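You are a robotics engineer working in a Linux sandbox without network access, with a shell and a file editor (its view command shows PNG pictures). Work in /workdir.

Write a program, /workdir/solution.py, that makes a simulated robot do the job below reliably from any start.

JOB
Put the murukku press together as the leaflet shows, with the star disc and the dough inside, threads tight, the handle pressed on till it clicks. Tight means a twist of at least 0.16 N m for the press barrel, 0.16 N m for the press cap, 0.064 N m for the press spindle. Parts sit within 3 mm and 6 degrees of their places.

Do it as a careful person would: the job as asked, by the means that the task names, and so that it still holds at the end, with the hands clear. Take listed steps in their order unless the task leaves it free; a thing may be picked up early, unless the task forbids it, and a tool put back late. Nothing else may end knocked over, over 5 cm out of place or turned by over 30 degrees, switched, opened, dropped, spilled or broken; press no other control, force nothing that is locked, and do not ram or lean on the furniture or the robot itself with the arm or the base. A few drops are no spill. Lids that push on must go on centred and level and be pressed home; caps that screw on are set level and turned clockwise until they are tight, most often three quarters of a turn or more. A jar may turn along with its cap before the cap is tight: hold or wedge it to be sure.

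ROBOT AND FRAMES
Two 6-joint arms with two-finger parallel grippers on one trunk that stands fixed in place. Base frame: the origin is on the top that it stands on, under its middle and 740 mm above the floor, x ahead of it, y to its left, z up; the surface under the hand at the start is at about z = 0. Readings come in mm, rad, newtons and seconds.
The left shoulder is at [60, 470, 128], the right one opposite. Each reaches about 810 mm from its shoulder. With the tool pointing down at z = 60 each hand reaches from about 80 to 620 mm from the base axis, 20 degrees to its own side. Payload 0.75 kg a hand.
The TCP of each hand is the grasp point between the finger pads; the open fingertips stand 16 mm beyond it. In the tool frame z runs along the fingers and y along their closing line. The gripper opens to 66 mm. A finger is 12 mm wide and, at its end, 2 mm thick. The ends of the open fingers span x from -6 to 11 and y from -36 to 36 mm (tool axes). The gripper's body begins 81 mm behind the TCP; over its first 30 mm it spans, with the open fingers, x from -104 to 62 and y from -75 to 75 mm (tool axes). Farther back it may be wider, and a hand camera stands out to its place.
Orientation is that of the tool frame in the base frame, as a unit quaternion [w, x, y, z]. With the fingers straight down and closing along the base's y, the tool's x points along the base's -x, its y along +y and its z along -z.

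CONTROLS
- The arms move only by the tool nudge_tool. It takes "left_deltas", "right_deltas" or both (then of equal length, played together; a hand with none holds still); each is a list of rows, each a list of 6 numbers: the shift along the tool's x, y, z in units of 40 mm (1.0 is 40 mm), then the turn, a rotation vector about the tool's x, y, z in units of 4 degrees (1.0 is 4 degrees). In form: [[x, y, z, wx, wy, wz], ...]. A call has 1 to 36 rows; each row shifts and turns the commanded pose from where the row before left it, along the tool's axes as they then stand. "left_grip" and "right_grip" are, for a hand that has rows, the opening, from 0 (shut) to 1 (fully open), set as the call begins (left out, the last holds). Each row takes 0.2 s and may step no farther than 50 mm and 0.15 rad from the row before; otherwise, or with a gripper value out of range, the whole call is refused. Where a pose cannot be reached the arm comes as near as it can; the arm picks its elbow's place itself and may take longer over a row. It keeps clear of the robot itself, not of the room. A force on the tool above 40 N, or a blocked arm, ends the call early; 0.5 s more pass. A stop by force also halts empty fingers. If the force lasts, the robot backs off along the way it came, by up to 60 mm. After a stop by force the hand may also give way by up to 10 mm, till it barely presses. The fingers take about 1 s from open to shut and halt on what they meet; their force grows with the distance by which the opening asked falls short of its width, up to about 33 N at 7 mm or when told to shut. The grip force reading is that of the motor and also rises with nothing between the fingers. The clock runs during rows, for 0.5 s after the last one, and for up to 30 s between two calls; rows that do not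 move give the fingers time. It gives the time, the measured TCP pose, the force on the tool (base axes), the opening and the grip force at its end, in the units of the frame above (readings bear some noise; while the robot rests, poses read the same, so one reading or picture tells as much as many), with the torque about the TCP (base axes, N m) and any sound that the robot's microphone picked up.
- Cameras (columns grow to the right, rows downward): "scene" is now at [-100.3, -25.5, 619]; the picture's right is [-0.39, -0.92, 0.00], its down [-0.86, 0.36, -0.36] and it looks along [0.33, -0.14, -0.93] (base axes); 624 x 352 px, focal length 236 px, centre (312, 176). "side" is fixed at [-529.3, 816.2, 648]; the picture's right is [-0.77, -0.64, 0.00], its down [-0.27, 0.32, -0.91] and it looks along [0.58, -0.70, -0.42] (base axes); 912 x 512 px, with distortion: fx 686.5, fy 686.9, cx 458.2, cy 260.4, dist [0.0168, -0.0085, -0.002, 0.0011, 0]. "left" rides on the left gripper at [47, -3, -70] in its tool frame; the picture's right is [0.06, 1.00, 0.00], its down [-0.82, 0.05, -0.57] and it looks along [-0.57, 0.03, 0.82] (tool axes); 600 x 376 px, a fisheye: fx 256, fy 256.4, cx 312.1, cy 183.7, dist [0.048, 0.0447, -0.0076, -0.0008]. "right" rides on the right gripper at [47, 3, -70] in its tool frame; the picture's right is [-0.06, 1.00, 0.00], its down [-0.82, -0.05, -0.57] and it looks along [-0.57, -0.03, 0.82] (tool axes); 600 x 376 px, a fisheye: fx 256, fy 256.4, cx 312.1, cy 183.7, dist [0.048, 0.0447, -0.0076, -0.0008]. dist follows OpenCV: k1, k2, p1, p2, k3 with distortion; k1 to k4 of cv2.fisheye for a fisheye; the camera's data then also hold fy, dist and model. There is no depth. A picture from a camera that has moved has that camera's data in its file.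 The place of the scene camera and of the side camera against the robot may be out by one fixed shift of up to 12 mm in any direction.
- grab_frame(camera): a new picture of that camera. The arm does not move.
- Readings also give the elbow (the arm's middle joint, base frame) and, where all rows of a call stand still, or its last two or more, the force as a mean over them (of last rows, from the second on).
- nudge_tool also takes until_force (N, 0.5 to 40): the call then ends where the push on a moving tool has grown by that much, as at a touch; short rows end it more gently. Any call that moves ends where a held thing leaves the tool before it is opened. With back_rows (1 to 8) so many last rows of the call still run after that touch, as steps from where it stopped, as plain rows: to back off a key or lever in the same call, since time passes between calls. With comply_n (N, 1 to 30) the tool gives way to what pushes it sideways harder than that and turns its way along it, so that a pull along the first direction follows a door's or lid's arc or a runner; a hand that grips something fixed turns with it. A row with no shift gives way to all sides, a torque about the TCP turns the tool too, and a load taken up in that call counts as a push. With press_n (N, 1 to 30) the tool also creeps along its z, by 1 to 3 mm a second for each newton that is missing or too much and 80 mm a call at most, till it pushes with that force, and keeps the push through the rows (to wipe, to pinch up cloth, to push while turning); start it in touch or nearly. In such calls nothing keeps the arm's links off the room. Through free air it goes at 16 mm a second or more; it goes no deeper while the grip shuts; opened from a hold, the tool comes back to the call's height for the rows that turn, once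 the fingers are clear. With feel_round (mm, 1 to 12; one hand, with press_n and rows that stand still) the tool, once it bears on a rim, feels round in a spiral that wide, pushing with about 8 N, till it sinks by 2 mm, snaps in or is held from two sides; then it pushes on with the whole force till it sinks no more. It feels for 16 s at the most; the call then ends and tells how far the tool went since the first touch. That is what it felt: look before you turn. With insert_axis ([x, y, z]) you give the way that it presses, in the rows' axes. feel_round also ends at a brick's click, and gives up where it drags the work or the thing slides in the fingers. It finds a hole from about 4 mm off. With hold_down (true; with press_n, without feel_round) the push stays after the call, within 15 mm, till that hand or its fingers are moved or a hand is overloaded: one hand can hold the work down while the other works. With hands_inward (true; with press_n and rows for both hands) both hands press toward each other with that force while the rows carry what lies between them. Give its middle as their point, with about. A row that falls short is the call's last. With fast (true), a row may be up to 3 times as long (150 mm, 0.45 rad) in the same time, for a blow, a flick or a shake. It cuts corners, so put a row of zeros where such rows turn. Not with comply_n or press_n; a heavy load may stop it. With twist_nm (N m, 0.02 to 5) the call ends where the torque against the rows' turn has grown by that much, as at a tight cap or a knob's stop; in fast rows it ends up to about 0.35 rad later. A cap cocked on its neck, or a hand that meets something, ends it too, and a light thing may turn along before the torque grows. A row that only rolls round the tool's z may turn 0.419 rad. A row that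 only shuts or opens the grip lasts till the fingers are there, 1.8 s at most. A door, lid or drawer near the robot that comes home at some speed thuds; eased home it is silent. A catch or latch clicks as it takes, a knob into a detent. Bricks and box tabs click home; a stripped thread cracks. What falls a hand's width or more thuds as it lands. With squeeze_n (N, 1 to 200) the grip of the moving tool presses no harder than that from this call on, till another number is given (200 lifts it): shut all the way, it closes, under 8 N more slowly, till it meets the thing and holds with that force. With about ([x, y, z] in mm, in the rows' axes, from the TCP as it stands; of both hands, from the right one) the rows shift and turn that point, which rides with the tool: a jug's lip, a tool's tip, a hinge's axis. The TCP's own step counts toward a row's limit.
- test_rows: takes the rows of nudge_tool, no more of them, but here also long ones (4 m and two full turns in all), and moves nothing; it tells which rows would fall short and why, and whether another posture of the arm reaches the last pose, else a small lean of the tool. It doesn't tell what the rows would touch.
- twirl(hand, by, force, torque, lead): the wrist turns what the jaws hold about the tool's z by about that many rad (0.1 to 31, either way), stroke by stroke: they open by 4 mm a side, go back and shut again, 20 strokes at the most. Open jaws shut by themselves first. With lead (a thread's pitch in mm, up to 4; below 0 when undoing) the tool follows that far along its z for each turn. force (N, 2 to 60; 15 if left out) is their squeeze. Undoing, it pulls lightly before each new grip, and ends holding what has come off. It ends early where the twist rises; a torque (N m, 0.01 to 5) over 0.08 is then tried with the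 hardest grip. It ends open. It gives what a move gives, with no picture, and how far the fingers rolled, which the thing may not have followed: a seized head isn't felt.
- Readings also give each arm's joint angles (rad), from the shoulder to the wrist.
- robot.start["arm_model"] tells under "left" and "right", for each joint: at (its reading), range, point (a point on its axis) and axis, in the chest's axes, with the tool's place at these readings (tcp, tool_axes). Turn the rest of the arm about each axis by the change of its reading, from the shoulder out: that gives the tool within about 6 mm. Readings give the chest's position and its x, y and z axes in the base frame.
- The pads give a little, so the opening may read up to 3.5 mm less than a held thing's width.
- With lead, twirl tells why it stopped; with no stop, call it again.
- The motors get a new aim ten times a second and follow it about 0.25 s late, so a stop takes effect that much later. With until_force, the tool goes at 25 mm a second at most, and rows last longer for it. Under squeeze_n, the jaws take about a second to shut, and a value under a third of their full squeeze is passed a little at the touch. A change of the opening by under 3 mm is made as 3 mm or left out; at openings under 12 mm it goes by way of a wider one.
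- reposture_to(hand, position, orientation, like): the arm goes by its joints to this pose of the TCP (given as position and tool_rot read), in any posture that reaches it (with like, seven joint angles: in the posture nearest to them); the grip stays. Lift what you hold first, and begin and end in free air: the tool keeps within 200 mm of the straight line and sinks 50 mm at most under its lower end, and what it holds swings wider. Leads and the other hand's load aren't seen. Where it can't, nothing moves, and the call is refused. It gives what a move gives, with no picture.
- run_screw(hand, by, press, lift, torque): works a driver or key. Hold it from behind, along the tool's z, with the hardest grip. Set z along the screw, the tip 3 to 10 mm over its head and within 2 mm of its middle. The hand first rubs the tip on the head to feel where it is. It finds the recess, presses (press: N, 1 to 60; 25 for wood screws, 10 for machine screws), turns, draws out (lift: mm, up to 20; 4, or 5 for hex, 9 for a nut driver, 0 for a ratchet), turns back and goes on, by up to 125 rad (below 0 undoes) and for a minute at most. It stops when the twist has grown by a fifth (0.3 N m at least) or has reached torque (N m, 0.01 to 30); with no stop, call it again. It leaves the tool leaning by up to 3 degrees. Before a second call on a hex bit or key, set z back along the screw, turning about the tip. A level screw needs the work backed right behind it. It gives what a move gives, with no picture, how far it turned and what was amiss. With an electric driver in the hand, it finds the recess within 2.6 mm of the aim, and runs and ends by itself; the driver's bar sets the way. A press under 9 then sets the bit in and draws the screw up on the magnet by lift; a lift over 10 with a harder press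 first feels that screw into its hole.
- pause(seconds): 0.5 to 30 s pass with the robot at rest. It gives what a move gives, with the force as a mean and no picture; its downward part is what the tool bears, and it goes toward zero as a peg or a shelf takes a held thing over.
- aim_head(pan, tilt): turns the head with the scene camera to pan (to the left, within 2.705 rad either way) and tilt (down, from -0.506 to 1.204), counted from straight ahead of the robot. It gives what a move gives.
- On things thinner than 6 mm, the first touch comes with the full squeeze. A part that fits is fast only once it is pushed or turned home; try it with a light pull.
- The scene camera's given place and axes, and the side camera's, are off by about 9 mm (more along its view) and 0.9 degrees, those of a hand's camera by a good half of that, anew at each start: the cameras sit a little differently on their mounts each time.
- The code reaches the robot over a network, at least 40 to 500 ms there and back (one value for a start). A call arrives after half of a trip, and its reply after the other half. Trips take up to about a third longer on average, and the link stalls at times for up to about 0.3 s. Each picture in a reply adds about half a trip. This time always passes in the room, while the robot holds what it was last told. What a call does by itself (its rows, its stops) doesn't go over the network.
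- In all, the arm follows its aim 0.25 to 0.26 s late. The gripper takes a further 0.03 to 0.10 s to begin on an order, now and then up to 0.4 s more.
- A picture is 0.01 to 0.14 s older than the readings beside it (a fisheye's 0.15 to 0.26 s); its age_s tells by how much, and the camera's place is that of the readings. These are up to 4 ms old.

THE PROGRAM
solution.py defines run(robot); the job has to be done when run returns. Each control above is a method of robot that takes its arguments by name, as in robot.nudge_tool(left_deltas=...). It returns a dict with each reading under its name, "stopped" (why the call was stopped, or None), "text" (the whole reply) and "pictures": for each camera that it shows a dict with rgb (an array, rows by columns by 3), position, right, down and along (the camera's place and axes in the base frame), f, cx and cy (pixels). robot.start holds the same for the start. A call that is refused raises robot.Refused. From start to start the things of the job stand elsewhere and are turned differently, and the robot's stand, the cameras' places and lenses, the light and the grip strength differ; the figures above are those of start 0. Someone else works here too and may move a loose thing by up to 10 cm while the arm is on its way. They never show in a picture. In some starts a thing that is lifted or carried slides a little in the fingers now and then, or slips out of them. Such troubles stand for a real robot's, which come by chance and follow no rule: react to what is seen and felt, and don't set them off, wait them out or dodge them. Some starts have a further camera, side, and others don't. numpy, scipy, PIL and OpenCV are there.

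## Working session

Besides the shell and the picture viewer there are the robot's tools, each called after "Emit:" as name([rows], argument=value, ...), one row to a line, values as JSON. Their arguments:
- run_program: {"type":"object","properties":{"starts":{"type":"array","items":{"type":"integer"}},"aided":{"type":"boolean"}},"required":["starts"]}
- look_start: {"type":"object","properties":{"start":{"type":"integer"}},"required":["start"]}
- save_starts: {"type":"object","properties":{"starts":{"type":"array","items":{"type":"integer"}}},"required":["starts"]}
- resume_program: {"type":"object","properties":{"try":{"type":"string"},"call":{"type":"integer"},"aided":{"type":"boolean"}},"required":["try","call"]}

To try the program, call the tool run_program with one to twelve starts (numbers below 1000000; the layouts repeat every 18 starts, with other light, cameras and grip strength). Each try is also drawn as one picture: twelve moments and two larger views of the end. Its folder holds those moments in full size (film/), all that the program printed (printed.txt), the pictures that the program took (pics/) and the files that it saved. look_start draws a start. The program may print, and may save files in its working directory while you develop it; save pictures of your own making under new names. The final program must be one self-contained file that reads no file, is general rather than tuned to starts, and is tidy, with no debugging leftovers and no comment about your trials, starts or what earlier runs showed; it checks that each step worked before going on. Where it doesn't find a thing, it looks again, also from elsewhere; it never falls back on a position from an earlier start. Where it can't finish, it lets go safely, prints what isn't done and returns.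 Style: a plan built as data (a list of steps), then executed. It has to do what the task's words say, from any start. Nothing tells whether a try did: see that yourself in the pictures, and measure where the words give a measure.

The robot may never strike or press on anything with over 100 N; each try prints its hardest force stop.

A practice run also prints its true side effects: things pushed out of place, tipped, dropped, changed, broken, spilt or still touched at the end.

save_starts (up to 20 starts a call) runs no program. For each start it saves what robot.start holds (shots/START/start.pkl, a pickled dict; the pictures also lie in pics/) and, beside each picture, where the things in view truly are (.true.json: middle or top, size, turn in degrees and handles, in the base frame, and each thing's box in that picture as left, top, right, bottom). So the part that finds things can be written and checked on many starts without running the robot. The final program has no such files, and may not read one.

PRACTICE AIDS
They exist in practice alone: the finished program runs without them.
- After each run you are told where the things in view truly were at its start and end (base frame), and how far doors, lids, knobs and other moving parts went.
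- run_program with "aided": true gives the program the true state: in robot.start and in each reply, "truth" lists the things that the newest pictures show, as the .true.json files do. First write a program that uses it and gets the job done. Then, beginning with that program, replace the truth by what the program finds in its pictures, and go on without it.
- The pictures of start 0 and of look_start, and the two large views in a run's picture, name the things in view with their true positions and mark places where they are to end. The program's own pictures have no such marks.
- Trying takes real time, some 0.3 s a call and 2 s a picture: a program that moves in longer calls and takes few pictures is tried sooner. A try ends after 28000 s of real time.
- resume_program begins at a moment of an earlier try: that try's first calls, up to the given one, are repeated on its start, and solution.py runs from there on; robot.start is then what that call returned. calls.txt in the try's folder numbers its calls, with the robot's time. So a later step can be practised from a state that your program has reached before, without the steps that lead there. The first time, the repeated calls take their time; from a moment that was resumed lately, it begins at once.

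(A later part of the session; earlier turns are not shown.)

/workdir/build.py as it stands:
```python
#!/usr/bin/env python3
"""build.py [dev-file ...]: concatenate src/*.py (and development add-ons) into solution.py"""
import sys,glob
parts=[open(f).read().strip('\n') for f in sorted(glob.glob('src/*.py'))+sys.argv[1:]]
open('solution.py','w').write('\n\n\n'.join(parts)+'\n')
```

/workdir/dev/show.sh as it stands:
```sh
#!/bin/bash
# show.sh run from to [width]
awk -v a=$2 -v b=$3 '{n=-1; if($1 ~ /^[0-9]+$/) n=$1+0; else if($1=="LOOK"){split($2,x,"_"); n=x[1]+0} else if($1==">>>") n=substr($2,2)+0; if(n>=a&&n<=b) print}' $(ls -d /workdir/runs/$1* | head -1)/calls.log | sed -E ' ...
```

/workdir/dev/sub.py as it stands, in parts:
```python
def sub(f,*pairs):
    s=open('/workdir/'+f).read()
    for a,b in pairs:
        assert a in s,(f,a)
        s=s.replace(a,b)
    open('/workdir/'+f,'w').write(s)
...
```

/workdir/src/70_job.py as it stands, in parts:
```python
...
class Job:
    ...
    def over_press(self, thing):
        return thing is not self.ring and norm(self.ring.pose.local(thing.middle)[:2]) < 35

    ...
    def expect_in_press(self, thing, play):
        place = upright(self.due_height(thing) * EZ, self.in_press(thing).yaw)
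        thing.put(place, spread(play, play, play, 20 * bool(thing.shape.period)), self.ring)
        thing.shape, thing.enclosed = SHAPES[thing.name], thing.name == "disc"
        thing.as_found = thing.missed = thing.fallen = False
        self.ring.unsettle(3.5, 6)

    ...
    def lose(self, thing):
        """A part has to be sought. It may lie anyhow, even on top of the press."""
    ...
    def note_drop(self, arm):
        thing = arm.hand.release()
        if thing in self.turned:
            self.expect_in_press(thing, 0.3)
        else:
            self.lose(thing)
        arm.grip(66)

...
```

Emit:
run_program(starts=[66,60,62,64,71], aided=true)

```text
start 66: the program ran to its end; ended at 106 s after 59 calls; force stops 0; side effects: none; picture: runs/067_start66/film.png
truly, at the start (base frame, mm): press foot ring middle [128.0, -20.0, 12.0], turned -54.0 degrees; star disc middle [7.0, 208.0, 28.0], turned -94.0 degrees; roll of dough middle [167.0, 305.0, 40.0], turned -91.0 degrees; press piston middle [-74.0, -104.0, 16.0], turned -104.0 degrees; press barrel middle [206.0, 176.0, 53.0], turned -78.0 degrees; press cap middle [-3.0, -304.0, 13.0], turned -120.0 degrees; press spindle middle [199.0, -159.0, 63.0], turned -119.0 degrees; press handle middle [143.0, -259.0, 28.0], turned -119.0 degrees; murukku press leaflet middle [416.0, -52.0, 133.0], turned -102.0 degrees; spindle holder middle [162.0, -224.0, 19.0], turned -119.0 degrees; steel saucer middle [167.0, 305.0, 6.0], turned -91.0 degrees; ribbon disc middle [2.0, 125.0, 28.0], turned -94.0 degrees; disc holder middle [7.0, 208.0, 13.0], turned -94.0 degrees; fine-hole disc middle [12.0, 291.0, 28.0], turned -94.0 degrees
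truly, at the end (base frame, mm): press foot ring middle [128.0, -19.0, 12.0], turned -54.0 degrees; star disc middle [127.0, -18.0, 6.0], turned -71.0 degrees; roll of dough middle [167.0, 305.0, 40.0], turned -91.0 degrees; press piston middle [-74.0, -104.0, 16.0], turned -104.0 degrees; press barrel middle [206.0, 176.0, 53.0], turned -78.0 degrees; press cap middle [-3.0, -304.0, 13.0], turned -120.0 degrees; press spindle middle [199.0, -159.0, 63.0], turned -119.0 degrees; press handle middle [143.0, -259.0, 28.0], turned -119.0 degrees; spindle holder middle [162.0, -224.0, 19.0], turned -119.0 degrees; steel saucer middle [167.0, 305.0, 6.0], turned -91.0 degrees; fine-hole disc middle [12.0, 291.0, 28.0], turned -94.0 degrees; disc holder middle [7.0, 208.0, 13.0], turned -94.0 degrees; ribbon disc middle [2.0, 125.0, 28.0], turned -94.0 degrees; murukku press leaflet middle [416.0, -52.0, 133.0], turned -102.0 degrees
@42 lay the star disc into the ring: TEST DROP disc d=10 h=6 -> disc@42 [127, -18] yaw-71 z4 t0 ring@42 [128, -19] yaw-54 z0 t0
@59 The press is assembled.

start 60: the program ran to its end; ended at 305 s after 144 calls; force stops 0; side effects: none; picture: runs/067_start60/film.png
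truly, at the start (base frame, mm): press foot ring middle [104.0, 12.0, 12.0], turned -81.0 degrees; star disc middle [20.0, 223.0, 28.0], turned -85.0 degrees; roll of dough middle [177.0, 268.0, 40.0], turned -89.0 degrees; press piston middle [67.0, -160.0, 16.0], turned -66.0 degrees; press barrel middle [131.0, 130.0, 53.0], turned -103.0 degrees; press cap middle [-29.0, -282.0, 13.0], turned -60.0 degrees; press spindle middle [203.0, -135.0, 63.0], turned -88.0 degrees; press handle middle [207.0, -250.0, 28.0], turned -88.0 degrees; murukku press leaflet middle [366.0, 98.0, 133.0], turned -91.0 degrees; spindle holder middle [205.0, -210.0, 19.0], turned -88.0 degrees; steel saucer middle [177.0, 268.0, 6.0], turned -89.0 degrees; ribbon disc middle [27.0, 141.0, 28.0], turned -85.0 degrees; disc holder middle [20.0, 223.0, 13.0], turned -85.0 degrees; fine-hole disc middle [14.0, 306.0, 28.0], turned -85.0 degrees
truly, at the end (base frame, mm): press foot ring middle [101.0, 7.0, 12.0], turned -85.0 degrees; star disc middle [100.0, 6.0, 6.0], turned 67.0 degrees; roll of dough middle [177.0, 268.0, 40.0], turned -89.0 degrees; press piston middle [67.0, -160.0, 16.0], turned -66.0 degrees; press barrel middle [131.0, 130.0, 53.0], turned -103.0 degrees; press cap middle [-29.0, -282.0, 13.0], turned -60.0 degrees; press spindle middle [203.0, -135.0, 63.0], turned -88.0 degrees; press handle middle [207.0, -250.0, 28.0], turned -88.0 degrees; steel saucer middle [177.0, 268.0, 6.0], turned -89.0 degrees; spindle holder middle [205.0, -210.0, 19.0], turned -88.0 degrees; fine-hole disc middle [14.0, 306.0, 28.0], turned -85.0 degrees; disc holder middle [20.0, 223.0, 13.0], turned -85.0 degrees; ribbon disc middle [27.0, 141.0, 28.0], turned -85.0 degrees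; murukku press leaflet middle [366.0, 98.0, 133.0], turned -91.0 degrees
@41 lay the star disc into the ring: TEST DROP disc d=12 h=5 -> disc@41 [107, 16] yaw61 z3 t18 ring@41 [104, 12] yaw-81 z0 t0
@64 lay the star disc into the ring: the disc lay askew
@81 lay the star disc into the ring: the disc lay askew
@99 lay the star disc into the ring: the disc lay askew
@120 lay the star disc into the ring: the disc lay askew
@137 lay the star disc into the ring: the disc lay askew
@144 The press is assembled.

start 62: the program ran to its end; ended at 279 s after 142 calls; force stops 0; side effects: none; picture: runs/067_start62/film.png
truly, at the start (base frame, mm): press foot ring middle [114.0, -23.0, 12.0], turned -101.0 degrees; star disc middle [22.0, 217.0, 28.0], turned -116.0 degrees; roll of dough middle [224.0, 286.0, 40.0], turned -75.0 degrees; press piston middle [-17.0, -161.0, 16.0], turned -96.0 degrees; press barrel middle [229.0, 112.0, 53.0], turned -91.0 degrees; press cap middle [-8.0, -288.0, 13.0], turned -62.0 degrees; press spindle middle [259.0, -150.0, 63.0], turned -95.0 degrees; press handle middle [248.0, -265.0, 28.0], turned -95.0 degrees; murukku press leaflet middle [465.0, -5.0, 133.0], turned -102.0 degrees; steel saucer middle [224.0, 286.0, 6.0], turned -75.0 degrees; spindle holder middle [252.0, -225.0, 19.0], turned -95.0 degrees; fine-hole disc middle [59.0, 292.0, 28.0], turned -116.0 degrees; disc holder middle [22.0, 217.0, 13.0], turned -116.0 degrees; ribbon disc middle [-15.0, 143.0, 28.0], turned -116.0 degrees
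truly, at the end (base frame, mm): press foot ring middle [112.0, -29.0, 12.0], turned -101.0 degrees; star disc middle [112.0, -29.0, 6.0], turned -43.0 degrees; roll of dough middle [224.0, 286.0, 40.0], turned -75.0 degrees; press piston middle [-17.0, -161.0, 16.0], turned -96.0 degrees; press barrel middle [229.0, 112.0, 53.0], turned -91.0 degrees; press cap middle [-8.0, -288.0, 13.0], turned -62.0 degrees; press spindle middle [259.0, -150.0, 63.0], turned -95.0 degrees; press handle middle [248.0, -265.0, 28.0], turned -95.0 degrees; fine-hole disc middle [59.0, 292.0, 28.0], turned -116.0 degrees; steel saucer middle [224.0, 286.0, 6.0], turned -75.0 degrees; spindle holder middle [252.0, -225.0, 19.0], turned -95.0 degrees; disc holder middle [22.0, 217.0, 13.0], turned -116.0 degrees; ribbon disc middle [-15.0, 143.0, 28.0], turned -116.0 degrees; murukku press leaflet middle [465.0, -5.0, 133.0], turned -102.0 degrees
@48 lay the star disc into the ring: TEST DROP disc d=9 h=5 -> disc@48 [113, -17] yaw-49 z-2 t23 ring@48 [114, -23] yaw-101 z0 t0
@72 lay the star disc into the ring: the disc lay askew
@89 lay the star disc into the ring: the disc lay askew
@105 lay the star disc into the ring: the disc lay askew
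@121 lay the star disc into the ring: the disc lay askew
@136 lay the star disc into the ring: the disc lay askew
@142 The press is assembled.

start 64: the program ran to its end; ended at 344 s after 188 calls; force stops 0; side effects: none; picture: runs/067_start64/film.png
truly, at the start (base frame, mm): press foot ring middle [188.0, 62.0, 12.0], turned -105.0 degrees; star disc middle [29.0, 210.0, 28.0], turned -81.0 degrees; roll of dough middle [323.0, 367.0, 40.0], turned -119.0 degrees; press piston middle [98.0, -90.0, 16.0], turned -120.0 degrees; press barrel middle [209.0, 195.0, 53.0], turned -83.0 degrees; press cap middle [-39.0, -184.0, 13.0], turned -93.0 degrees; press spindle middle [219.0, -72.0, 63.0], turned -102.0 degrees; press handle middle [196.0, -185.0, 28.0], turned -102.0 degrees; steel saucer middle [323.0, 367.0, 6.0], turned -119.0 degrees; spindle holder middle [204.0, -146.0, 19.0], turned -102.0 degrees
truly, at the end (base frame, mm): press foot ring middle [138.0, 0.0, 12.0], turned -105.0 degrees; star disc middle [138.0, 1.0, 6.0], turned -48.0 degrees; roll of dough middle [323.0, 367.0, 40.0], turned -119.0 degrees; press piston middle [98.0, -90.0, 16.0], turned -120.0 degrees; press barrel middle [209.0, 195.0, 53.0], turned -83.0 degrees; press cap middle [-39.0, -184.0, 13.0], turned -93.0 degrees; press spindle middle [219.0, -72.0, 63.0], turned -102.0 degrees; press handle middle [196.0, -185.0, 28.0], turned -102.0 degrees; fine-hole disc middle [16.0, 292.0, 28.0], turned -81.0 degrees; spindle holder middle [204.0, -146.0, 19.0], turned -102.0 degrees; disc holder middle [29.0, 210.0, 13.0], turned -81.0 degrees; ribbon disc middle [42.0, 128.0, 28.0], turned -81.0 degrees; steel saucer middle [323.0,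 367.0, 6.0], turned -119.0 degrees; murukku press leaflet middle [414.0, 23.0, 133.0], turned -96.0 degrees
@77 lay the star disc into the ring: TEST DROP disc d=10 h=1 -> disc@77 [144, -2] yaw-49 z-2 t24 ring@77 [138, 0] yaw-105 z0 t0
@88 lay the star disc into the ring: neither hand can get at the disc
@104 lay the star disc into the ring: the disc cannot be made out
@142 lay the star disc into the ring: the disc cannot be made out
@160 lay the star disc into the ring: the disc cannot be made out
@182 lay the star disc into the ring: the disc lay askew
@188 The press is assembled.

start 71: the program ran to its end; ended at 202 s after 113 calls; force stops 0; side effects: none; picture: runs/067_start71/film.png
truly, at the start (base frame, mm): press foot ring middle [160.0, 57.0, 12.0], turned -97.0 degrees; star disc middle [6.0, 237.0, 28.0], turned -88.0 degrees; roll of dough middle [217.0, 403.0, 40.0], turned -70.0 degrees; press piston middle [127.0, -53.0, 16.0], turned -84.0 degrees; press barrel middle [161.0, 212.0, 53.0], turned -73.0 degrees; press cap middle [43.0, -238.0, 13.0], turned -64.0 degrees; press spindle middle [238.0, -164.0, 63.0], turned -109.0 degrees; press handle middle [200.0, -273.0, 28.0], turned -109.0 degrees; murukku press leaflet middle [456.0, 141.0, 133.0], turned -103.0 degrees; spindle holder middle [213.0, -235.0, 19.0], turned -109.0 degrees; steel saucer middle [217.0, 403.0, 6.0], turned -70.0 degrees; ribbon disc middle [8.0, 154.0, 28.0], turned -88.0 degrees; disc holder middle [6.0, 237.0, 13.0], turned -88.0 degrees
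truly, at the end (base frame, mm): press foot ring middle [199.0, -13.0, 12.0], turned -97.0 degrees; star disc middle [198.0, -13.0, 6.0], turned -66.0 degrees; roll of dough middle [217.0, 403.0, 40.0], turned -70.0 degrees; press piston middle [127.0, -53.0, 16.0], turned -84.0 degrees; press barrel middle [161.0, 212.0, 53.0], turned -73.0 degrees; press cap middle [43.0, -238.0, 13.0], turned -64.0 degrees; press spindle middle [238.0, -164.0, 63.0], turned -109.0 degrees; press handle middle [200.0, -273.0, 28.0], turned -109.0 degrees; spindle holder middle [213.0, -235.0, 19.0], turned -109.0 degrees; fine-hole disc middle [3.0, 320.0, 28.0], turned -88.0 degrees; steel saucer middle [217.0, 403.0, 6.0], turned -70.0 degrees; disc holder middle [6.0, 237.0, 13.0], turned -88.0 degrees; ribbon disc middle [8.0, 154.0, 28.0], turned -88.0 degrees; murukku press leaflet middle [456.0, 141.0, 133.0], turned -103.0 degrees
@83 lay the star disc into the ring: TEST DROP disc d=13 h=6 -> disc@83 [204, -17] yaw-71 z-3 t24 ring@83 [199, -13] yaw-97 z0 t0
@106 lay the star disc into the ring: the disc lay askew
@113 The press is assembled.
```

```bash
cd /workdir && dev/show.sh 067_start64 77 104 250 | grep "^  L\|>>>" | sed -E 's/ (cap|hand|pist|spin|barr|doug|leaf|ring):[0-9.]+(\[[^]]*\])?//g'
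```

```text
>>> @77 lay the star disc into the ring: TEST DROP disc d=10 h=1 -> disc@77 [144, -2] yaw-49 z-2 t24 ring@77 [138, 0] yaw-105 z0 t0
  L082_scene d=0.0/0.0 disc:0.78[-180.9,-183.4,-11.3]MOVED[-185,-182,-23][1,-7,0]
  L083_scene d=0.1/0.0
  L088_right d=2.9/0.4
>>> @88 examine disc est[-208.8  122.9   -1. ] t31.3 y-45 turned=0.00 | disc@88 [144, -2] yaw-49 z-2 t24 ring@88 [138, 0] yaw-105 z0 t0
>>> @88 lay the star disc into the ring: neither hand can get at the disc
  L089_scene d=0.2/0.0 MISS disc(m1.25,c0.5,f0.12)
  L090_scene d=0.2/0.0 MISS disc(m1.25,c0.5,f0.10)
  L095_left d=1.7/0.1 disc:0.43[-182.8,-179.1,-8.8]MOVED[-4,-9,4][-1,-1,0]
>>> @95 examine disc est[-209.5  120.3   32.7] t62.6 y-8 turned=0.00 | disc@95 [144, -2] yaw-49 z-2 t24 ring@95 [138, 0] yaw-105 z0 t0
  L099_left d=0.7/0.1 disc:0.80[-176.3,-166.7,22.5]MOVED[0,4,3][-13,5,0]
  L101_left d=0.0/0.0  MISS disc(m1.29,c1.0,f0.28)
  L104_left d=0.0/0.0  MISS disc(m1.09,c1.0,f0.25)
>>> @104 lay the star disc into the ring: the disc cannot be made out
```

```bash
cd /workdir && cat > /tmp/e.py <<'EOF'
import sys; sys.path.insert(0,'dev')
from sub import *
sub('src/70_job.py',('''        if thing in self.turned:
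            self.expect_in_press(thing, 0.3)
        else:
            self.lose(thing)''','''        if thing in self.turned or (thing.name == "disc" and self.over_press(thing)):
            self.expect_in_press(thing, 0.3)
        else:
            self.lose(thing)'''))
EOF
python3 /tmp/e.py; ./build.py dev/hook.py; rm -rf src_v10; cp -r src src_v10; du -sh runs; df -h /workdir | tail -1
```

```text
21G	runs
/dev/vda        252G   23G   59G  28% /
```

Emit:
run_program(starts=[80,81,82,83,84,85,86,87,88,89], aided=true)

```text
start 80: the program ran to its end; ended at 960 s after 445 calls; force stops 0; side effects: none; picture: runs/068_start80/film.png
truly, at the start (base frame, mm): press foot ring middle [114.0, -23.0, 12.0], turned -101.0 degrees; star disc middle [22.0, 217.0, 28.0], turned -116.0 degrees; roll of dough middle [224.0, 286.0, 40.0], turned -75.0 degrees; press piston middle [-17.0, -161.0, 16.0], turned -96.0 degrees; press barrel middle [229.0, 112.0, 53.0], turned -91.0 degrees; press cap middle [-8.0, -288.0, 13.0], turned -62.0 degrees; press spindle middle [259.0, -150.0, 63.0], turned -95.0 degrees; press handle middle [248.0, -265.0, 28.0], turned -95.0 degrees; murukku press leaflet middle [465.0, -5.0, 133.0], turned -102.0 degrees; steel saucer middle [224.0, 286.0, 6.0], turned -75.0 degrees; spindle holder middle [252.0, -225.0, 19.0], turned -95.0 degrees; fine-hole disc middle [59.0, 292.0, 28.0], turned -116.0 degrees; disc holder middle [22.0, 217.0, 13.0], turned -116.0 degrees; ribbon disc middle [-15.0, 143.0, 28.0], turned -116.0 degrees
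truly, at the end (base frame, mm): press foot ring middle [109.0, -26.0, 12.0], turned -117.0 degrees; star disc middle [110.0, -27.0, 6.0], turned -73.0 degrees; roll of dough middle [108.0, -24.0, 42.0], turned -130.0 degrees; press piston middle [109.0, -27.0, 93.0], turned -111.0 degrees; press barrel middle [109.0, -26.0, 60.0], turned -122.0 degrees; press cap middle [109.0, -26.0, 115.0], turned 60.0 degrees; press spindle middle [109.0, -26.0, 160.0], turned 91.0 degrees; press handle middle [109.0, -26.0, 213.0], turned -118.0 degrees; fine-hole disc middle [59.0, 292.0, 28.0], turned -116.0 degrees; steel saucer middle [224.0, 286.0, 6.0], turned -75.0 degrees; spindle holder middle [252.0, -225.0, 19.0], turned -96.0 degrees; disc holder middle [22.0, 217.0, 13.0], turned -116.0 degrees; ribbon disc middle [-15.0, 143.0, 28.0], turned -116.0 degrees; murukku press leaflet middle [465.0, -5.0, 133.0], turned -102.0 degrees
@445 The press is assembled.

start 81: the program ran to its end; ended at 1085 s after 552 calls; force stops 0; side effects: none; picture: runs/068_start81/film.png
truly, at the start (base frame, mm): press foot ring middle [176.0, -45.0, 12.0], turned -98.0 degrees; star disc middle [68.0, 202.0, 28.0], turned -91.0 degrees; roll of dough middle [203.0, 308.0, 40.0], turned -87.0 degrees; press piston middle [-10.0, -218.0, 16.0], turned -92.0 degrees; press barrel middle [213.0, 99.0, 53.0], turned -108.0 degrees; press cap middle [39.0, -300.0, 13.0], turned -60.0 degrees; press spindle middle [211.0, -174.0, 63.0], turned -100.0 degrees; press handle middle [190.0, -287.0, 28.0], turned -100.0 degrees; murukku press leaflet middle [445.0, 36.0, 133.0], turned -79.0 degrees; spindle holder middle [197.0, -248.0, 19.0], turned -100.0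 degrees; steel saucer middle [203.0, 308.0, 6.0], turned -87.0 degrees; fine-hole disc middle [69.0, 285.0, 28.0], turned -91.0 degrees; disc holder middle [68.0, 202.0, 13.0], turned -91.0 degrees; ribbon disc middle [67.0, 119.0, 28.0], turned -91.0 degrees
truly, at the end (base frame, mm): press foot ring middle [141.0, -30.0, 12.0], turned -119.0 degrees; star disc middle [140.0, -31.0, 6.0], turned -96.0 degrees; roll of dough middle [142.0, -31.0, 42.0], turned -128.0 degrees; press piston middle [140.0, -30.0, 93.0], turned -130.0 degrees; press barrel middle [141.0, -30.0, 60.0], turned -94.0 degrees; press cap middle [141.0, -30.0, 115.0], turned 85.0 degrees; press spindle middle [141.0, -30.0, 160.0], turned 55.0 degrees; press handle middle [141.0, -30.0, 214.0], turned -120.0 degrees; fine-hole disc middle [69.0, 285.0, 28.0], turned -91.0 degrees; steel saucer middle [203.0, 308.0, 6.0], turned -87.0 degrees; spindle holder middle [197.0, -248.0, 19.0], turned -100.0 degrees; disc holder middle [68.0, 202.0, 13.0], turned -91.0 degrees; ribbon disc middle [67.0, 119.0, 28.0], turned -91.0 degrees; murukku press leaflet middle [445.0, 36.0, 133.0], turned -79.0 degrees
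@107 set the barrel into the ring: the barrel did not go in
@125 set the barrel into the ring: the barrel did not go in
@552 The press is assembled.

start 82: the program ran to its end; ended at 1055 s after 540 calls; force stops 0; side effects: none; picture: runs/068_start82/film.png
truly, at the start (base frame, mm): press foot ring middle [188.0, 62.0, 12.0], turned -105.0 degrees; star disc middle [29.0, 210.0, 28.0], turned -81.0 degrees; roll of dough middle [323.0, 367.0, 40.0], turned -119.0 degrees; press piston middle [98.0, -90.0, 16.0], turned -120.0 degrees; press barrel middle [209.0, 195.0, 53.0], turned -83.0 degrees; press cap middle [-39.0, -184.0, 13.0], turned -93.0 degrees; press spindle middle [219.0, -72.0, 63.0], turned -102.0 degrees; press handle middle [196.0, -185.0, 28.0], turned -102.0 degrees; steel saucer middle [323.0, 367.0, 6.0], turned -119.0 degrees; murukku press leaflet middle [414.0, 23.0, 133.0], turned -96.0 degrees; fine-hole disc middle [16.0, 292.0, 28.0], turned -81.0 degrees; disc holder middle [29.0, 210.0, 13.0], turned -81.0 degrees; ribbon disc middle [42.0, 128.0, 28.0], turned -81.0 degrees; spindle holder middle [204.0, -146.0, 19.0], turned -102.0 degrees
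truly, at the end (base frame, mm): press foot ring middle [125.0, 8.0, 12.0], turned -121.0 degrees; star disc middle [125.0, 8.0, 6.0], turned -71.0 degrees; roll of dough middle [125.0, 6.0, 42.0], turned 172.0 degrees; press piston middle [124.0, 7.0, 93.0], turned -149.0 degrees; press barrel middle [125.0, 8.0, 60.0], turned -108.0 degrees; press cap middle [125.0, 8.0, 115.0], turned 37.0 degrees; press spindle middle [125.0, 8.0, 160.0], turned 74.0 degrees; press handle middle [125.0, 8.0, 214.0], turned 58.0 degrees; fine-hole disc middle [16.0, 292.0, 28.0], turned -81.0 degrees; disc holder middle [29.0, 210.0, 13.0], turned -81.0 degrees; ribbon disc middle [42.0, 128.0, 28.0], turned -81.0 degrees; spindle holder middle [203.0, -147.0, 19.0], turned -102.0 degrees; steel saucer middle [323.0, 367.0, 6.0], turned -119.0 degrees; murukku press leaflet middle [414.0, 23.0, 133.0], turned -96.0 degrees
@103 set the barrel into the ring: the barrel slipped out of the left hand
@123 set the barrel into the ring: the barrel slipped out of the left hand
@540 The press is assembled.

start 83: the program ran to its end; ended at 968 s after 467 calls; force stops 0; side effects: none; picture: runs/068_start83/film.png
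truly, at the start (base frame, mm): press foot ring middle [158.0, -60.0, 12.0], turned -87.0 degrees; star disc middle [30.0, 230.0, 28.0], turned -91.0 degrees; roll of dough middle [281.0, 225.0, 40.0], turned -61.0 degrees; press piston middle [16.0, -155.0, 16.0], turned -115.0 degrees; press barrel middle [209.0, 74.0, 53.0], turned -66.0 degrees; press cap middle [-8.0, -297.0, 13.0], turned -78.0 degrees; press spindle middle [206.0, -201.0, 63.0], turned -103.0 degrees; press handle middle [179.0, -313.0, 28.0], turned -103.0 degrees; murukku press leaflet middle [427.0, -145.0, 133.0], turned -87.0 degrees; steel saucer middle [281.0, 225.0, 6.0], turned -61.0 degrees; spindle holder middle [189.0, -274.0, 19.0], turned -103.0 degrees; ribbon disc middle [29.0, 147.0, 28.0], turned -91.0 degrees; disc holder middle [30.0, 230.0, 13.0], turned -91.0 degrees; fine-hole disc middle [32.0, 313.0, 28.0], turned -91.0 degrees
truly, at the end (base frame, mm): press foot ring middle [149.0, -30.0, 12.0], turned 67.0 degrees; star disc middle [149.0, -30.0, 6.0], turned -86.0 degrees; roll of dough middle [150.0, -30.0, 42.0], turned -63.0 degrees; press piston middle [150.0, -29.0, 93.0], turned -155.0 degrees; press barrel middle [149.0, -30.0, 60.0], turned -91.0 degrees; press cap middle [149.0, -30.0, 115.0], turned 57.0 degrees; press spindle middle [149.0, -30.0, 160.0], turned 75.0 degrees; press handle middle [149.0, -30.0, 214.0], turned -113.0 degrees; spindle holder middle [187.0, -276.0, 19.0], turned -103.0 degrees; fine-hole disc middle [32.0, 313.0, 28.0], turned -91.0 degrees; disc holder middle [30.0, 230.0, 13.0], turned -91.0 degrees; steel saucer middle [281.0, 225.0, 6.0], turned -61.0 degrees; ribbon disc middle [29.0, 147.0, 28.0], turned -91.0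 degrees; murukku press leaflet middle [427.0, -145.0, 133.0], turned -87.0 degrees
@467 The press is assembled.

start 84: the program ran to its end; ended at 726 s after 432 calls; force stops 0; side effects: none; picture: runs/068_start84/film.png
truly, at the start (base frame, mm): press foot ring middle [128.0, -19.0, 12.0], turned -54.0 degrees; star disc middle [7.0, 208.0, 28.0], turned -94.0 degrees; roll of dough middle [167.0, 305.0, 40.0], turned -91.0 degrees; press piston middle [-74.0, -104.0, 16.0], turned -104.0 degrees; press barrel middle [206.0, 176.0, 53.0], turned -78.0 degrees; press cap middle [-2.0, -304.0, 13.0], turned -120.0 degrees; press spindle middle [199.0, -159.0, 63.0], turned -119.0 degrees; press handle middle [143.0, -259.0, 28.0], turned -119.0 degrees; murukku press leaflet middle [416.0, -52.0, 133.0], turned -102.0 degrees; spindle holder middle [163.0, -224.0, 19.0], turned -119.0 degrees; steel saucer middle [167.0, 305.0, 6.0], turned -91.0 degrees; ribbon disc middle [2.0, 125.0, 28.0], turned -94.0 degrees; fine-hole disc middle [12.0, 291.0, 28.0], turned -94.0 degrees; disc holder middle [7.0, 208.0, 13.0], turned -94.0 degrees
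truly, at the end (base frame, mm): press foot ring middle [174.0, -56.0, 12.0], turned -53.0 degrees; star disc middle [7.0, 213.0, 28.0], turned -89.0 degrees; roll of dough middle [167.0, 305.0, 40.0], turned -91.0 degrees; press piston middle [-74.0, -104.0, 16.0], turned -104.0 degrees; press barrel middle [206.0, 176.0, 53.0], turned -78.0 degrees; press cap middle [-2.0, -304.0, 13.0], turned -120.0 degrees; press spindle middle [199.0, -159.0, 63.0], turned -119.0 degrees; press handle middle [143.0, -259.0, 28.0], turned -119.0 degrees; spindle holder middle [163.0, -224.0, 19.0], turned -119.0 degrees; steel saucer middle [167.0, 305.0, 6.0], turned -91.0 degrees; fine-hole disc middle [12.0, 291.0, 28.0], turned -94.0 degrees; disc holder middle [7.0, 208.0, 13.0], turned -94.0 degrees; ribbon disc middle [2.0, 125.0, 28.0], turned -94.0 degrees; murukku press leaflet middle [416.0, -52.0, 133.0], turned -102.0 degrees
@28 lay the star disc into the ring: the disc slipped out of the left hand
@67 lay the star disc into the ring: the fingers missed the disc
@105 lay the star disc into the ring: the fingers missed the disc
@141 lay the star disc into the ring: the fingers missed the disc
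@177 lay the star disc into the ring: the fingers missed the disc
@211 lay the star disc into the ring: the fingers missed the disc
@249 lay the star disc into the ring: the fingers missed the disc
@287 lay the star disc into the ring: the fingers missed the disc
@319 lay the star disc into the ring: the fingers missed the disc
@358 lay the star disc into the ring: the fingers missed the disc
@395 lay the star disc into the ring: the fingers missed the disc
@428 lay the star disc into the ring: the fingers missed the disc
@432 Not done: lay the star disc into the ring; set the barrel into the ring; tighten the barrel; put the

start 85: the program ran to its end; ended at 1117 s after 506 calls; force stops 0; side effects: none; picture: runs/068_start85/film.png
truly, at the start (base frame, mm): press foot ring middle [169.0, 73.0, 12.0], turned -102.0 degrees; star disc middle [-21.0, 226.0, 28.0], turned -84.0 degrees; roll of dough middle [246.0, 301.0, 40.0], turned -103.0 degrees; press piston middle [-24.0, -90.0, 16.0], turned -110.0 degrees; press barrel middle [105.0, 241.0, 53.0], turned -105.0 degrees; press cap middle [-21.0, -201.0, 13.0], turned -77.0 degrees; press spindle middle [189.0, -138.0, 63.0], turned -89.0 degrees; press handle middle [191.0, -253.0, 28.0], turned -89.0 degrees; steel saucer middle [246.0, 301.0, 6.0], turned -103.0 degrees; spindle holder middle [190.0, -213.0, 19.0], turned -89.0 degrees; murukku press leaflet middle [411.0, -70.0, 133.0], turned -100.0 degrees
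truly, at the end (base frame, mm): press foot ring middle [139.0, 5.0, 12.0], turned -128.0 degrees; star disc middle [139.0, 4.0, 6.0], turned -83.0 degrees; roll of dough middle [142.0, 6.0, 42.0], turned -162.0 degrees; press piston middle [139.0, 5.0, 93.0], turned 9.0 degrees; press barrel middle [139.0, 5.0, 60.0], turned -130.0 degrees; press cap middle [139.0, 5.0, 115.0], turned 46.0 degrees; press spindle middle [139.0, 5.0, 160.0], turned 67.0 degrees; press handle middle [139.0, 5.0, 214.0], turned 51.0 degrees; spindle holder middle [190.0, -213.0, 19.0], turned -89.0 degrees; steel saucer middle [246.0, 301.0, 6.0], turned -103.0 degrees; fine-hole disc middle [-29.0, 309.0, 28.0], turned -84.0 degrees; disc holder middle [-21.0, 226.0, 13.0], turned -84.0 degrees; ribbon disc middle [-13.0, 144.0, 28.0], turned -84.0 degrees; murukku press leaflet middle [411.0, -70.0, 133.0], turned -100.0 degrees
@506 The press is assembled.

start 86: the program ran to its end; ended at 1029 s after 451 calls; force stops 0; side effects: none; picture: runs/068_start86/film.png
truly, at the start (base frame, mm): press foot ring middle [143.0, 78.0, 12.0], turned -75.0 degrees; star disc middle [29.0, 229.0, 28.0], turned -87.0 degrees; roll of dough middle [231.0, 350.0, 40.0], turned -105.0 degrees; press piston middle [20.0, -100.0, 16.0], turned -65.0 degrees; press barrel middle [222.0, 223.0, 53.0], turned -67.0 degrees; press cap middle [31.0, -232.0, 13.0], turned -127.0 degrees; press spindle middle [145.0, -99.0, 63.0], turned -94.0 degrees; press handle middle [136.0, -214.0, 28.0], turned -94.0 degrees; murukku press leaflet middle [426.0, -81.0, 133.0], turned -107.0 degrees; spindle holder middle [139.0, -174.0, 19.0], turned -94.0 degrees; ribbon disc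 middle [34.0, 146.0, 28.0], turned -87.0 degrees; steel saucer middle [231.0, 350.0, 6.0], turned -105.0 degrees; disc holder middle [29.0, 229.0, 13.0], turned -87.0 degrees; fine-hole disc middle [25.0, 312.0, 28.0], turned -87.0 degrees
truly, at the end (base frame, mm): press foot ring middle [166.0, -6.0, 12.0], turned -79.0 degrees; star disc middle [165.0, -5.0, 6.0], turned -79.0 degrees; roll of dough middle [166.0, -5.0, 42.0], turned -139.0 degrees; press piston middle [165.0, -6.0, 93.0], turned -72.0 degrees; press barrel middle [166.0, -6.0, 60.0], turned -116.0 degrees; press cap middle [166.0, -6.0, 115.0], turned -23.0 degrees; press spindle middle [166.0, -6.0, 160.0], turned 57.0 degrees; press handle middle [166.0, -6.0, 214.0], turned -79.0 degrees; spindle holder middle [139.0, -176.0, 19.0], turned -94.0 degrees; fine-hole disc middle [25.0, 312.0, 28.0], turned -87.0 degrees; steel saucer middle [231.0, 350.0, 6.0], turned -105.0 degrees; disc holder middle [29.0, 229.0, 13.0], turned -87.0 degrees; ribbon disc middle [34.0, 146.0, 28.0], turned -87.0 degrees; murukku press leaflet middle [426.0, -81.0, 133.0], turned -107.0 degrees
@451 The press is assembled.

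start 87: the program ran to its end; ended at 1056 s after 479 calls; force stops 0; side effects: none; picture: runs/068_start87/film.png
truly, at the start (base frame, mm): press foot ring middle [127.0, 33.0, 12.0], turned -99.0 degrees; star disc middle [-8.0, 238.0, 28.0], turned -80.0 degrees; roll of dough middle [225.0, 325.0, 40.0], turned -71.0 degrees; press piston middle [-32.0, -91.0, 16.0], turned -109.0 degrees; press barrel middle [224.0, 168.0, 53.0], turned -78.0 degrees; press cap middle [116.0, -144.0, 13.0], turned -94.0 degrees; press spindle middle [244.0, -10.0, 63.0], turned -83.0 degrees; press handle middle [257.0, -124.0, 28.0], turned -83.0 degrees; steel saucer middle [225.0, 325.0, 6.0], turned -71.0 degrees; murukku press leaflet middle [435.0, 108.0, 133.0], turned -88.0 degrees; fine-hole disc middle [-21.0, 320.0, 28.0], turned -80.0 degrees; disc holder middle [-8.0, 238.0, 13.0], turned -80.0 degrees; ribbon disc middle [6.0, 156.0, 28.0], turned -80.0 degrees
truly, at the end (base frame, mm): press foot ring middle [107.0, -6.0, 12.0], turned -112.0 degrees; star disc middle [106.0, -7.0, 6.0], turned -90.0 degrees; roll of dough middle [107.0, -5.0, 42.0], turned -128.0 degrees; press piston middle [107.0, -7.0, 93.0], turned -155.0 degrees; press barrel middle [107.0, -6.0, 60.0], turned -110.0 degrees; press cap middle [107.0, -6.0, 115.0], turned 20.0 degrees; press spindle middle [107.0, -6.0, 160.0], turned 102.0 degrees; press handle middle [107.0, -6.0, 214.0], turned -112.0 degrees; steel saucer middle [225.0, 325.0, 6.0], turned -71.0 degrees; fine-hole disc middle [-21.0, 320.0, 28.0], turned -80.0 degrees; ribbon disc middle [6.0, 156.0, 28.0], turned -80.0 degrees; disc holder middle [-8.0, 238.0, 13.0], turned -80.0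 degrees; spindle holder middle [253.0, -84.0, 19.0], turned -83.0 degrees; murukku press leaflet middle [435.0, 108.0, 133.0], turned -88.0 degrees
@479 The press is assembled.

start 88: the program ran to its end; ended at 1030 s after 493 calls; force stops 0; side effects: none; picture: runs/068_start88/film.png
truly, at the start (base frame, mm): press foot ring middle [172.0, -61.0, 12.0], turned -102.0 degrees; star disc middle [9.0, 209.0, 28.0], turned -75.0 degrees; roll of dough middle [255.0, 292.0, 40.0], turned -87.0 degrees; press piston middle [-10.0, -133.0, 16.0], turned -77.0 degrees; press barrel middle [216.0, 133.0, 53.0], turned -58.0 degrees; press cap middle [123.0, -190.0, 13.0], turned -71.0 degrees; press spindle middle [228.0, -214.0, 63.0], turned -74.0 degrees; press handle middle [259.0, -325.0, 28.0], turned -74.0 degrees; murukku press leaflet middle [437.0, 4.0, 133.0], turned -90.0 degrees; steel saucer middle [255.0, 292.0, 6.0], turned -87.0 degrees; spindle holder middle [248.0, -286.0, 19.0], turned -74.0 degrees; ribbon disc middle [31.0, 129.0, 28.0], turned -75.0 degrees; disc holder middle [9.0, 209.0, 13.0], turned -75.0 degrees; fine-hole disc middle [-13.0, 289.0, 28.0], turned -75.0 degrees
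truly, at the end (base frame, mm): press foot ring middle [148.0, -37.0, 12.0], turned -109.0 degrees; star disc middle [148.0, -38.0, 6.0], turned -51.0 degrees; roll of dough middle [148.0, -39.0, 42.0], turned -105.0 degrees; press piston middle [148.0, -38.0, 93.0], turned -35.0 degrees; press barrel middle [148.0, -37.0, 60.0], turned -71.0 degrees; press cap middle [148.0, -37.0, 115.0], turned 38.0 degrees; press spindle middle [148.0, -37.0, 160.0], turned 91.0 degrees; press handle middle [148.0, -37.0, 214.0], turned -108.0 degrees; steel saucer middle [255.0, 292.0, 6.0], turned -87.0 degrees; spindle holder middle [248.0, -287.0, 19.0], turned -74.0 degrees; fine-hole disc middle [-13.0, 289.0, 28.0], turned -75.0 degrees; disc holder middle [9.0, 209.0, 13.0], turned -75.0 degrees; ribbon disc middle [31.0, 129.0, 28.0], turned -75.0 degrees; murukku press leaflet middle [437.0, 4.0, 133.0], turned -90.0 degrees
@241 put the piston onto the dough: the piston did not go in
@493 The press is assembled.

start 89: the program ran to its end; ended at 972 s after 462 calls; force stops 0; side effects: none; picture: runs/068_start89/film.png
truly, at the start (base frame, mm): press foot ring middle [160.0, 57.0, 12.0], turned -97.0 degrees; star disc middle [6.0, 237.0, 28.0], turned -88.0 degrees; roll of dough middle [217.0, 403.0, 40.0], turned -70.0 degrees; press piston middle [127.0, -53.0, 16.0], turned -84.0 degrees; press barrel middle [161.0, 212.0, 53.0], turned -73.0 degrees; press cap middle [43.0, -238.0, 13.0], turned -64.0 degrees; press spindle middle [238.0, -164.0, 63.0], turned -109.0 degrees; press handle middle [200.0, -273.0, 28.0], turned -109.0 degrees; murukku press leaflet middle [456.0, 140.0, 133.0], turned -103.0 degrees; steel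 saucer middle [217.0, 403.0, 6.0], turned -70.0 degrees; spindle holder middle [213.0, -235.0, 19.0], turned -109.0 degrees; fine-hole disc middle [3.0, 320.0, 28.0], turned -88.0 degrees; disc holder middle [6.0, 237.0, 13.0], turned -88.0 degrees; ribbon disc middle [8.0, 154.0, 28.0], turned -88.0 degrees
truly, at the end (base frame, mm): press foot ring middle [177.0, -9.0, 12.0], turned -119.0 degrees; star disc middle [177.0, -10.0, 6.0], turned -80.0 degrees; roll of dough middle [176.0, -10.0, 42.0], turned -162.0 degrees; press piston middle [177.0, -9.0, 93.0], turned -46.0 degrees; press barrel middle [177.0, -9.0, 60.0], turned -110.0 degrees; press cap middle [177.0, -9.0, 115.0], turned 83.0 degrees; press spindle middle [177.0, -9.0, 160.0], turned 57.0 degrees; press handle middle [177.0, -9.0, 213.0], turned 61.0 degrees; spindle holder middle [213.0, -235.0, 19.0], turned -109.0 degrees; fine-hole disc middle [3.0, 320.0, 28.0], turned -88.0 degrees; steel saucer middle [217.0, 403.0, 6.0], turned -70.0 degrees; disc holder middle [6.0, 237.0, 13.0], turned -88.0 degrees; ribbon disc middle [8.0, 154.0, 28.0], turned -88.0 degrees; murukku press leaflet middle [456.0, 140.0, 133.0], turned -103.0 degrees
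@462 The press is assembled.
```

```bash
cd /workdir && dev/show.sh 068_start84 24 78 280 | grep "^  L\|>>>\|left_grip: 0.0" | sed -E 's/ (cap|hand|pist|spin|barr|doug|leaf):[0-9.]+(\[[^]]*\])?//g'
```

```text
  L025_left d=0.4/0.1 disc:0.93[0.5,3.4,-0.6]
26 {left: 1, left_grip: 0.0, sq: 15} t=52.2 p=[17.7,220.9,35.6] f=[0.1,0.0,0.3] w=47.1 g=15.4 
>>> @28 lay the star disc into the ring: the disc slipped out of the left hand
  L031_scene d=0.3/0.0 disc:0.81[127.9,-231.0,-22.0]MOVED[128,-232,-22][1,-7,0] ring:0.90[-1.3,-0.8,-0.0]
  L035_left d=1.4/0.1 MISS disc(m0.64,c1.0)! ring(m0.53,c0.6)
  L039_left d=0.8/0.1 disc:0.97[163.4,-258.6,13.5]MOVED[5,0,7][7,-8,0] MISS ring(m0.54,c0.6)!
>>> @39 examine disc est[51.3 21.7 28.9] t18.6 y56 turned=0.00 | disc@39 [7, 213] yaw-89 z26 t0 ring@39 [174, -56] yaw-53 z0 t0
  L041_left d=0.6/0.2 ring:0.84[-1.3,0.3,0.1]MOVED[46,-36,0][0,0,0]
>>> @41 star None disc@41 [7, 213] yaw-89 z26 t0 ring@41 [174, -56] yaw-53 z0 t0
  L043_left d=0.9/0.2 ring:0.86[-1.6,0.3,0.1]
>>> @43 star None disc@43 [7, 213] yaw-89 z26 t0 ring@43 [174, -56] yaw-53 z0 t0
  L044_scene d=0.6/0.0 ring:0.88[-1.4,0.2,0.1] MISS disc(m0.93,c1.0)!
  L045_scene d=0.4/0.0 ring:0.84[-1.3,0.2,0.1] MISS disc(m1.11,c1.0)!
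  L047_left d=0.6/0.2 disc:0.94[161.1,-262.2,23.8]MOVED[-4,6,27][-1,-4,0] ring:0.98[-1.1,0.3,0.1]
  L051_left d=0.9/0.2 disc:0.45[160.7,-262.0,22.7]MOVED[0,0,-1][-3,-1,0] ring:0.76[-1.4,0.3,0.1]
>>> @51 examine disc est[-8.5  0.3 38.2] t3.3 y56 turned=0.00 | disc@51 [7, 213] yaw-89 z26 t0 ring@51 [174, -56] yaw-53 z0 t0
  L055_left d=0.8/0.2 disc:0.84[159.9,-266.5,22.4]MOVED[-1,-5,11][2,5,0] ring:0.99[-1.3,0.4,0.1]
  L057_left d=0.6/0.0 disc:0.93[160.2,-266.9,19.0]MOVED[0,0,-3][-1,-3,0]
  L060_left d=1.4/0.2 disc:0.41[157.4,-267.3,15.4]MOVED[-3,0,-4][0,-1,0] ring:0.82[-1.3,0.4,0.2]
  L063_left d=0.9/0.1 ring:0.80[-1.3,0.3,0.2] MISS disc(m1.51,c1.0,f0.23)
64 {left: 1, left_grip: 0.0, sq: 15} t=116.7 p=[174.3,-44.8,52.6] f=[-1.1,0.6,-0.5] w=0.0 g=16.5 
>>> @67 lay the star disc into the ring: the fingers missed the disc
  L070_scene d=0.4/0.0 ring:0.91[-1.3,0.3,0.2] disc:0.72[157.2,-267.5,15.0]
  L074_left d=1.4/0.1 disc:0.58[159.0,-264.2,13.7]MOVED[2,3,-1][1,-1,0] ring:0.85[-1.6,0.0,0.2]
>>> @74 examine disc est[-8.2 -1.4 38.6] t3.7 y56 turned=0.00 | disc@74 [7, 213] yaw-89 z26 t0 ring@74 [174, -56] yaw-53 z0 t0
  L076_left d=0.3/0.1 ring:0.89[-1.9,-0.3,0.2]
>>> @76 star None disc@76 [7, 213] yaw-89 z26 t0 ring@76 [174, -56] yaw-53 z0 t0
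  L078_left d=0.7/0.2 ring:0.83[-2.1,-0.2,0.2]
>>> @78 star None disc@78 [7, 213] yaw-89 z26 t0 ring@78 [174, -56] yaw-53 z0 t0
```

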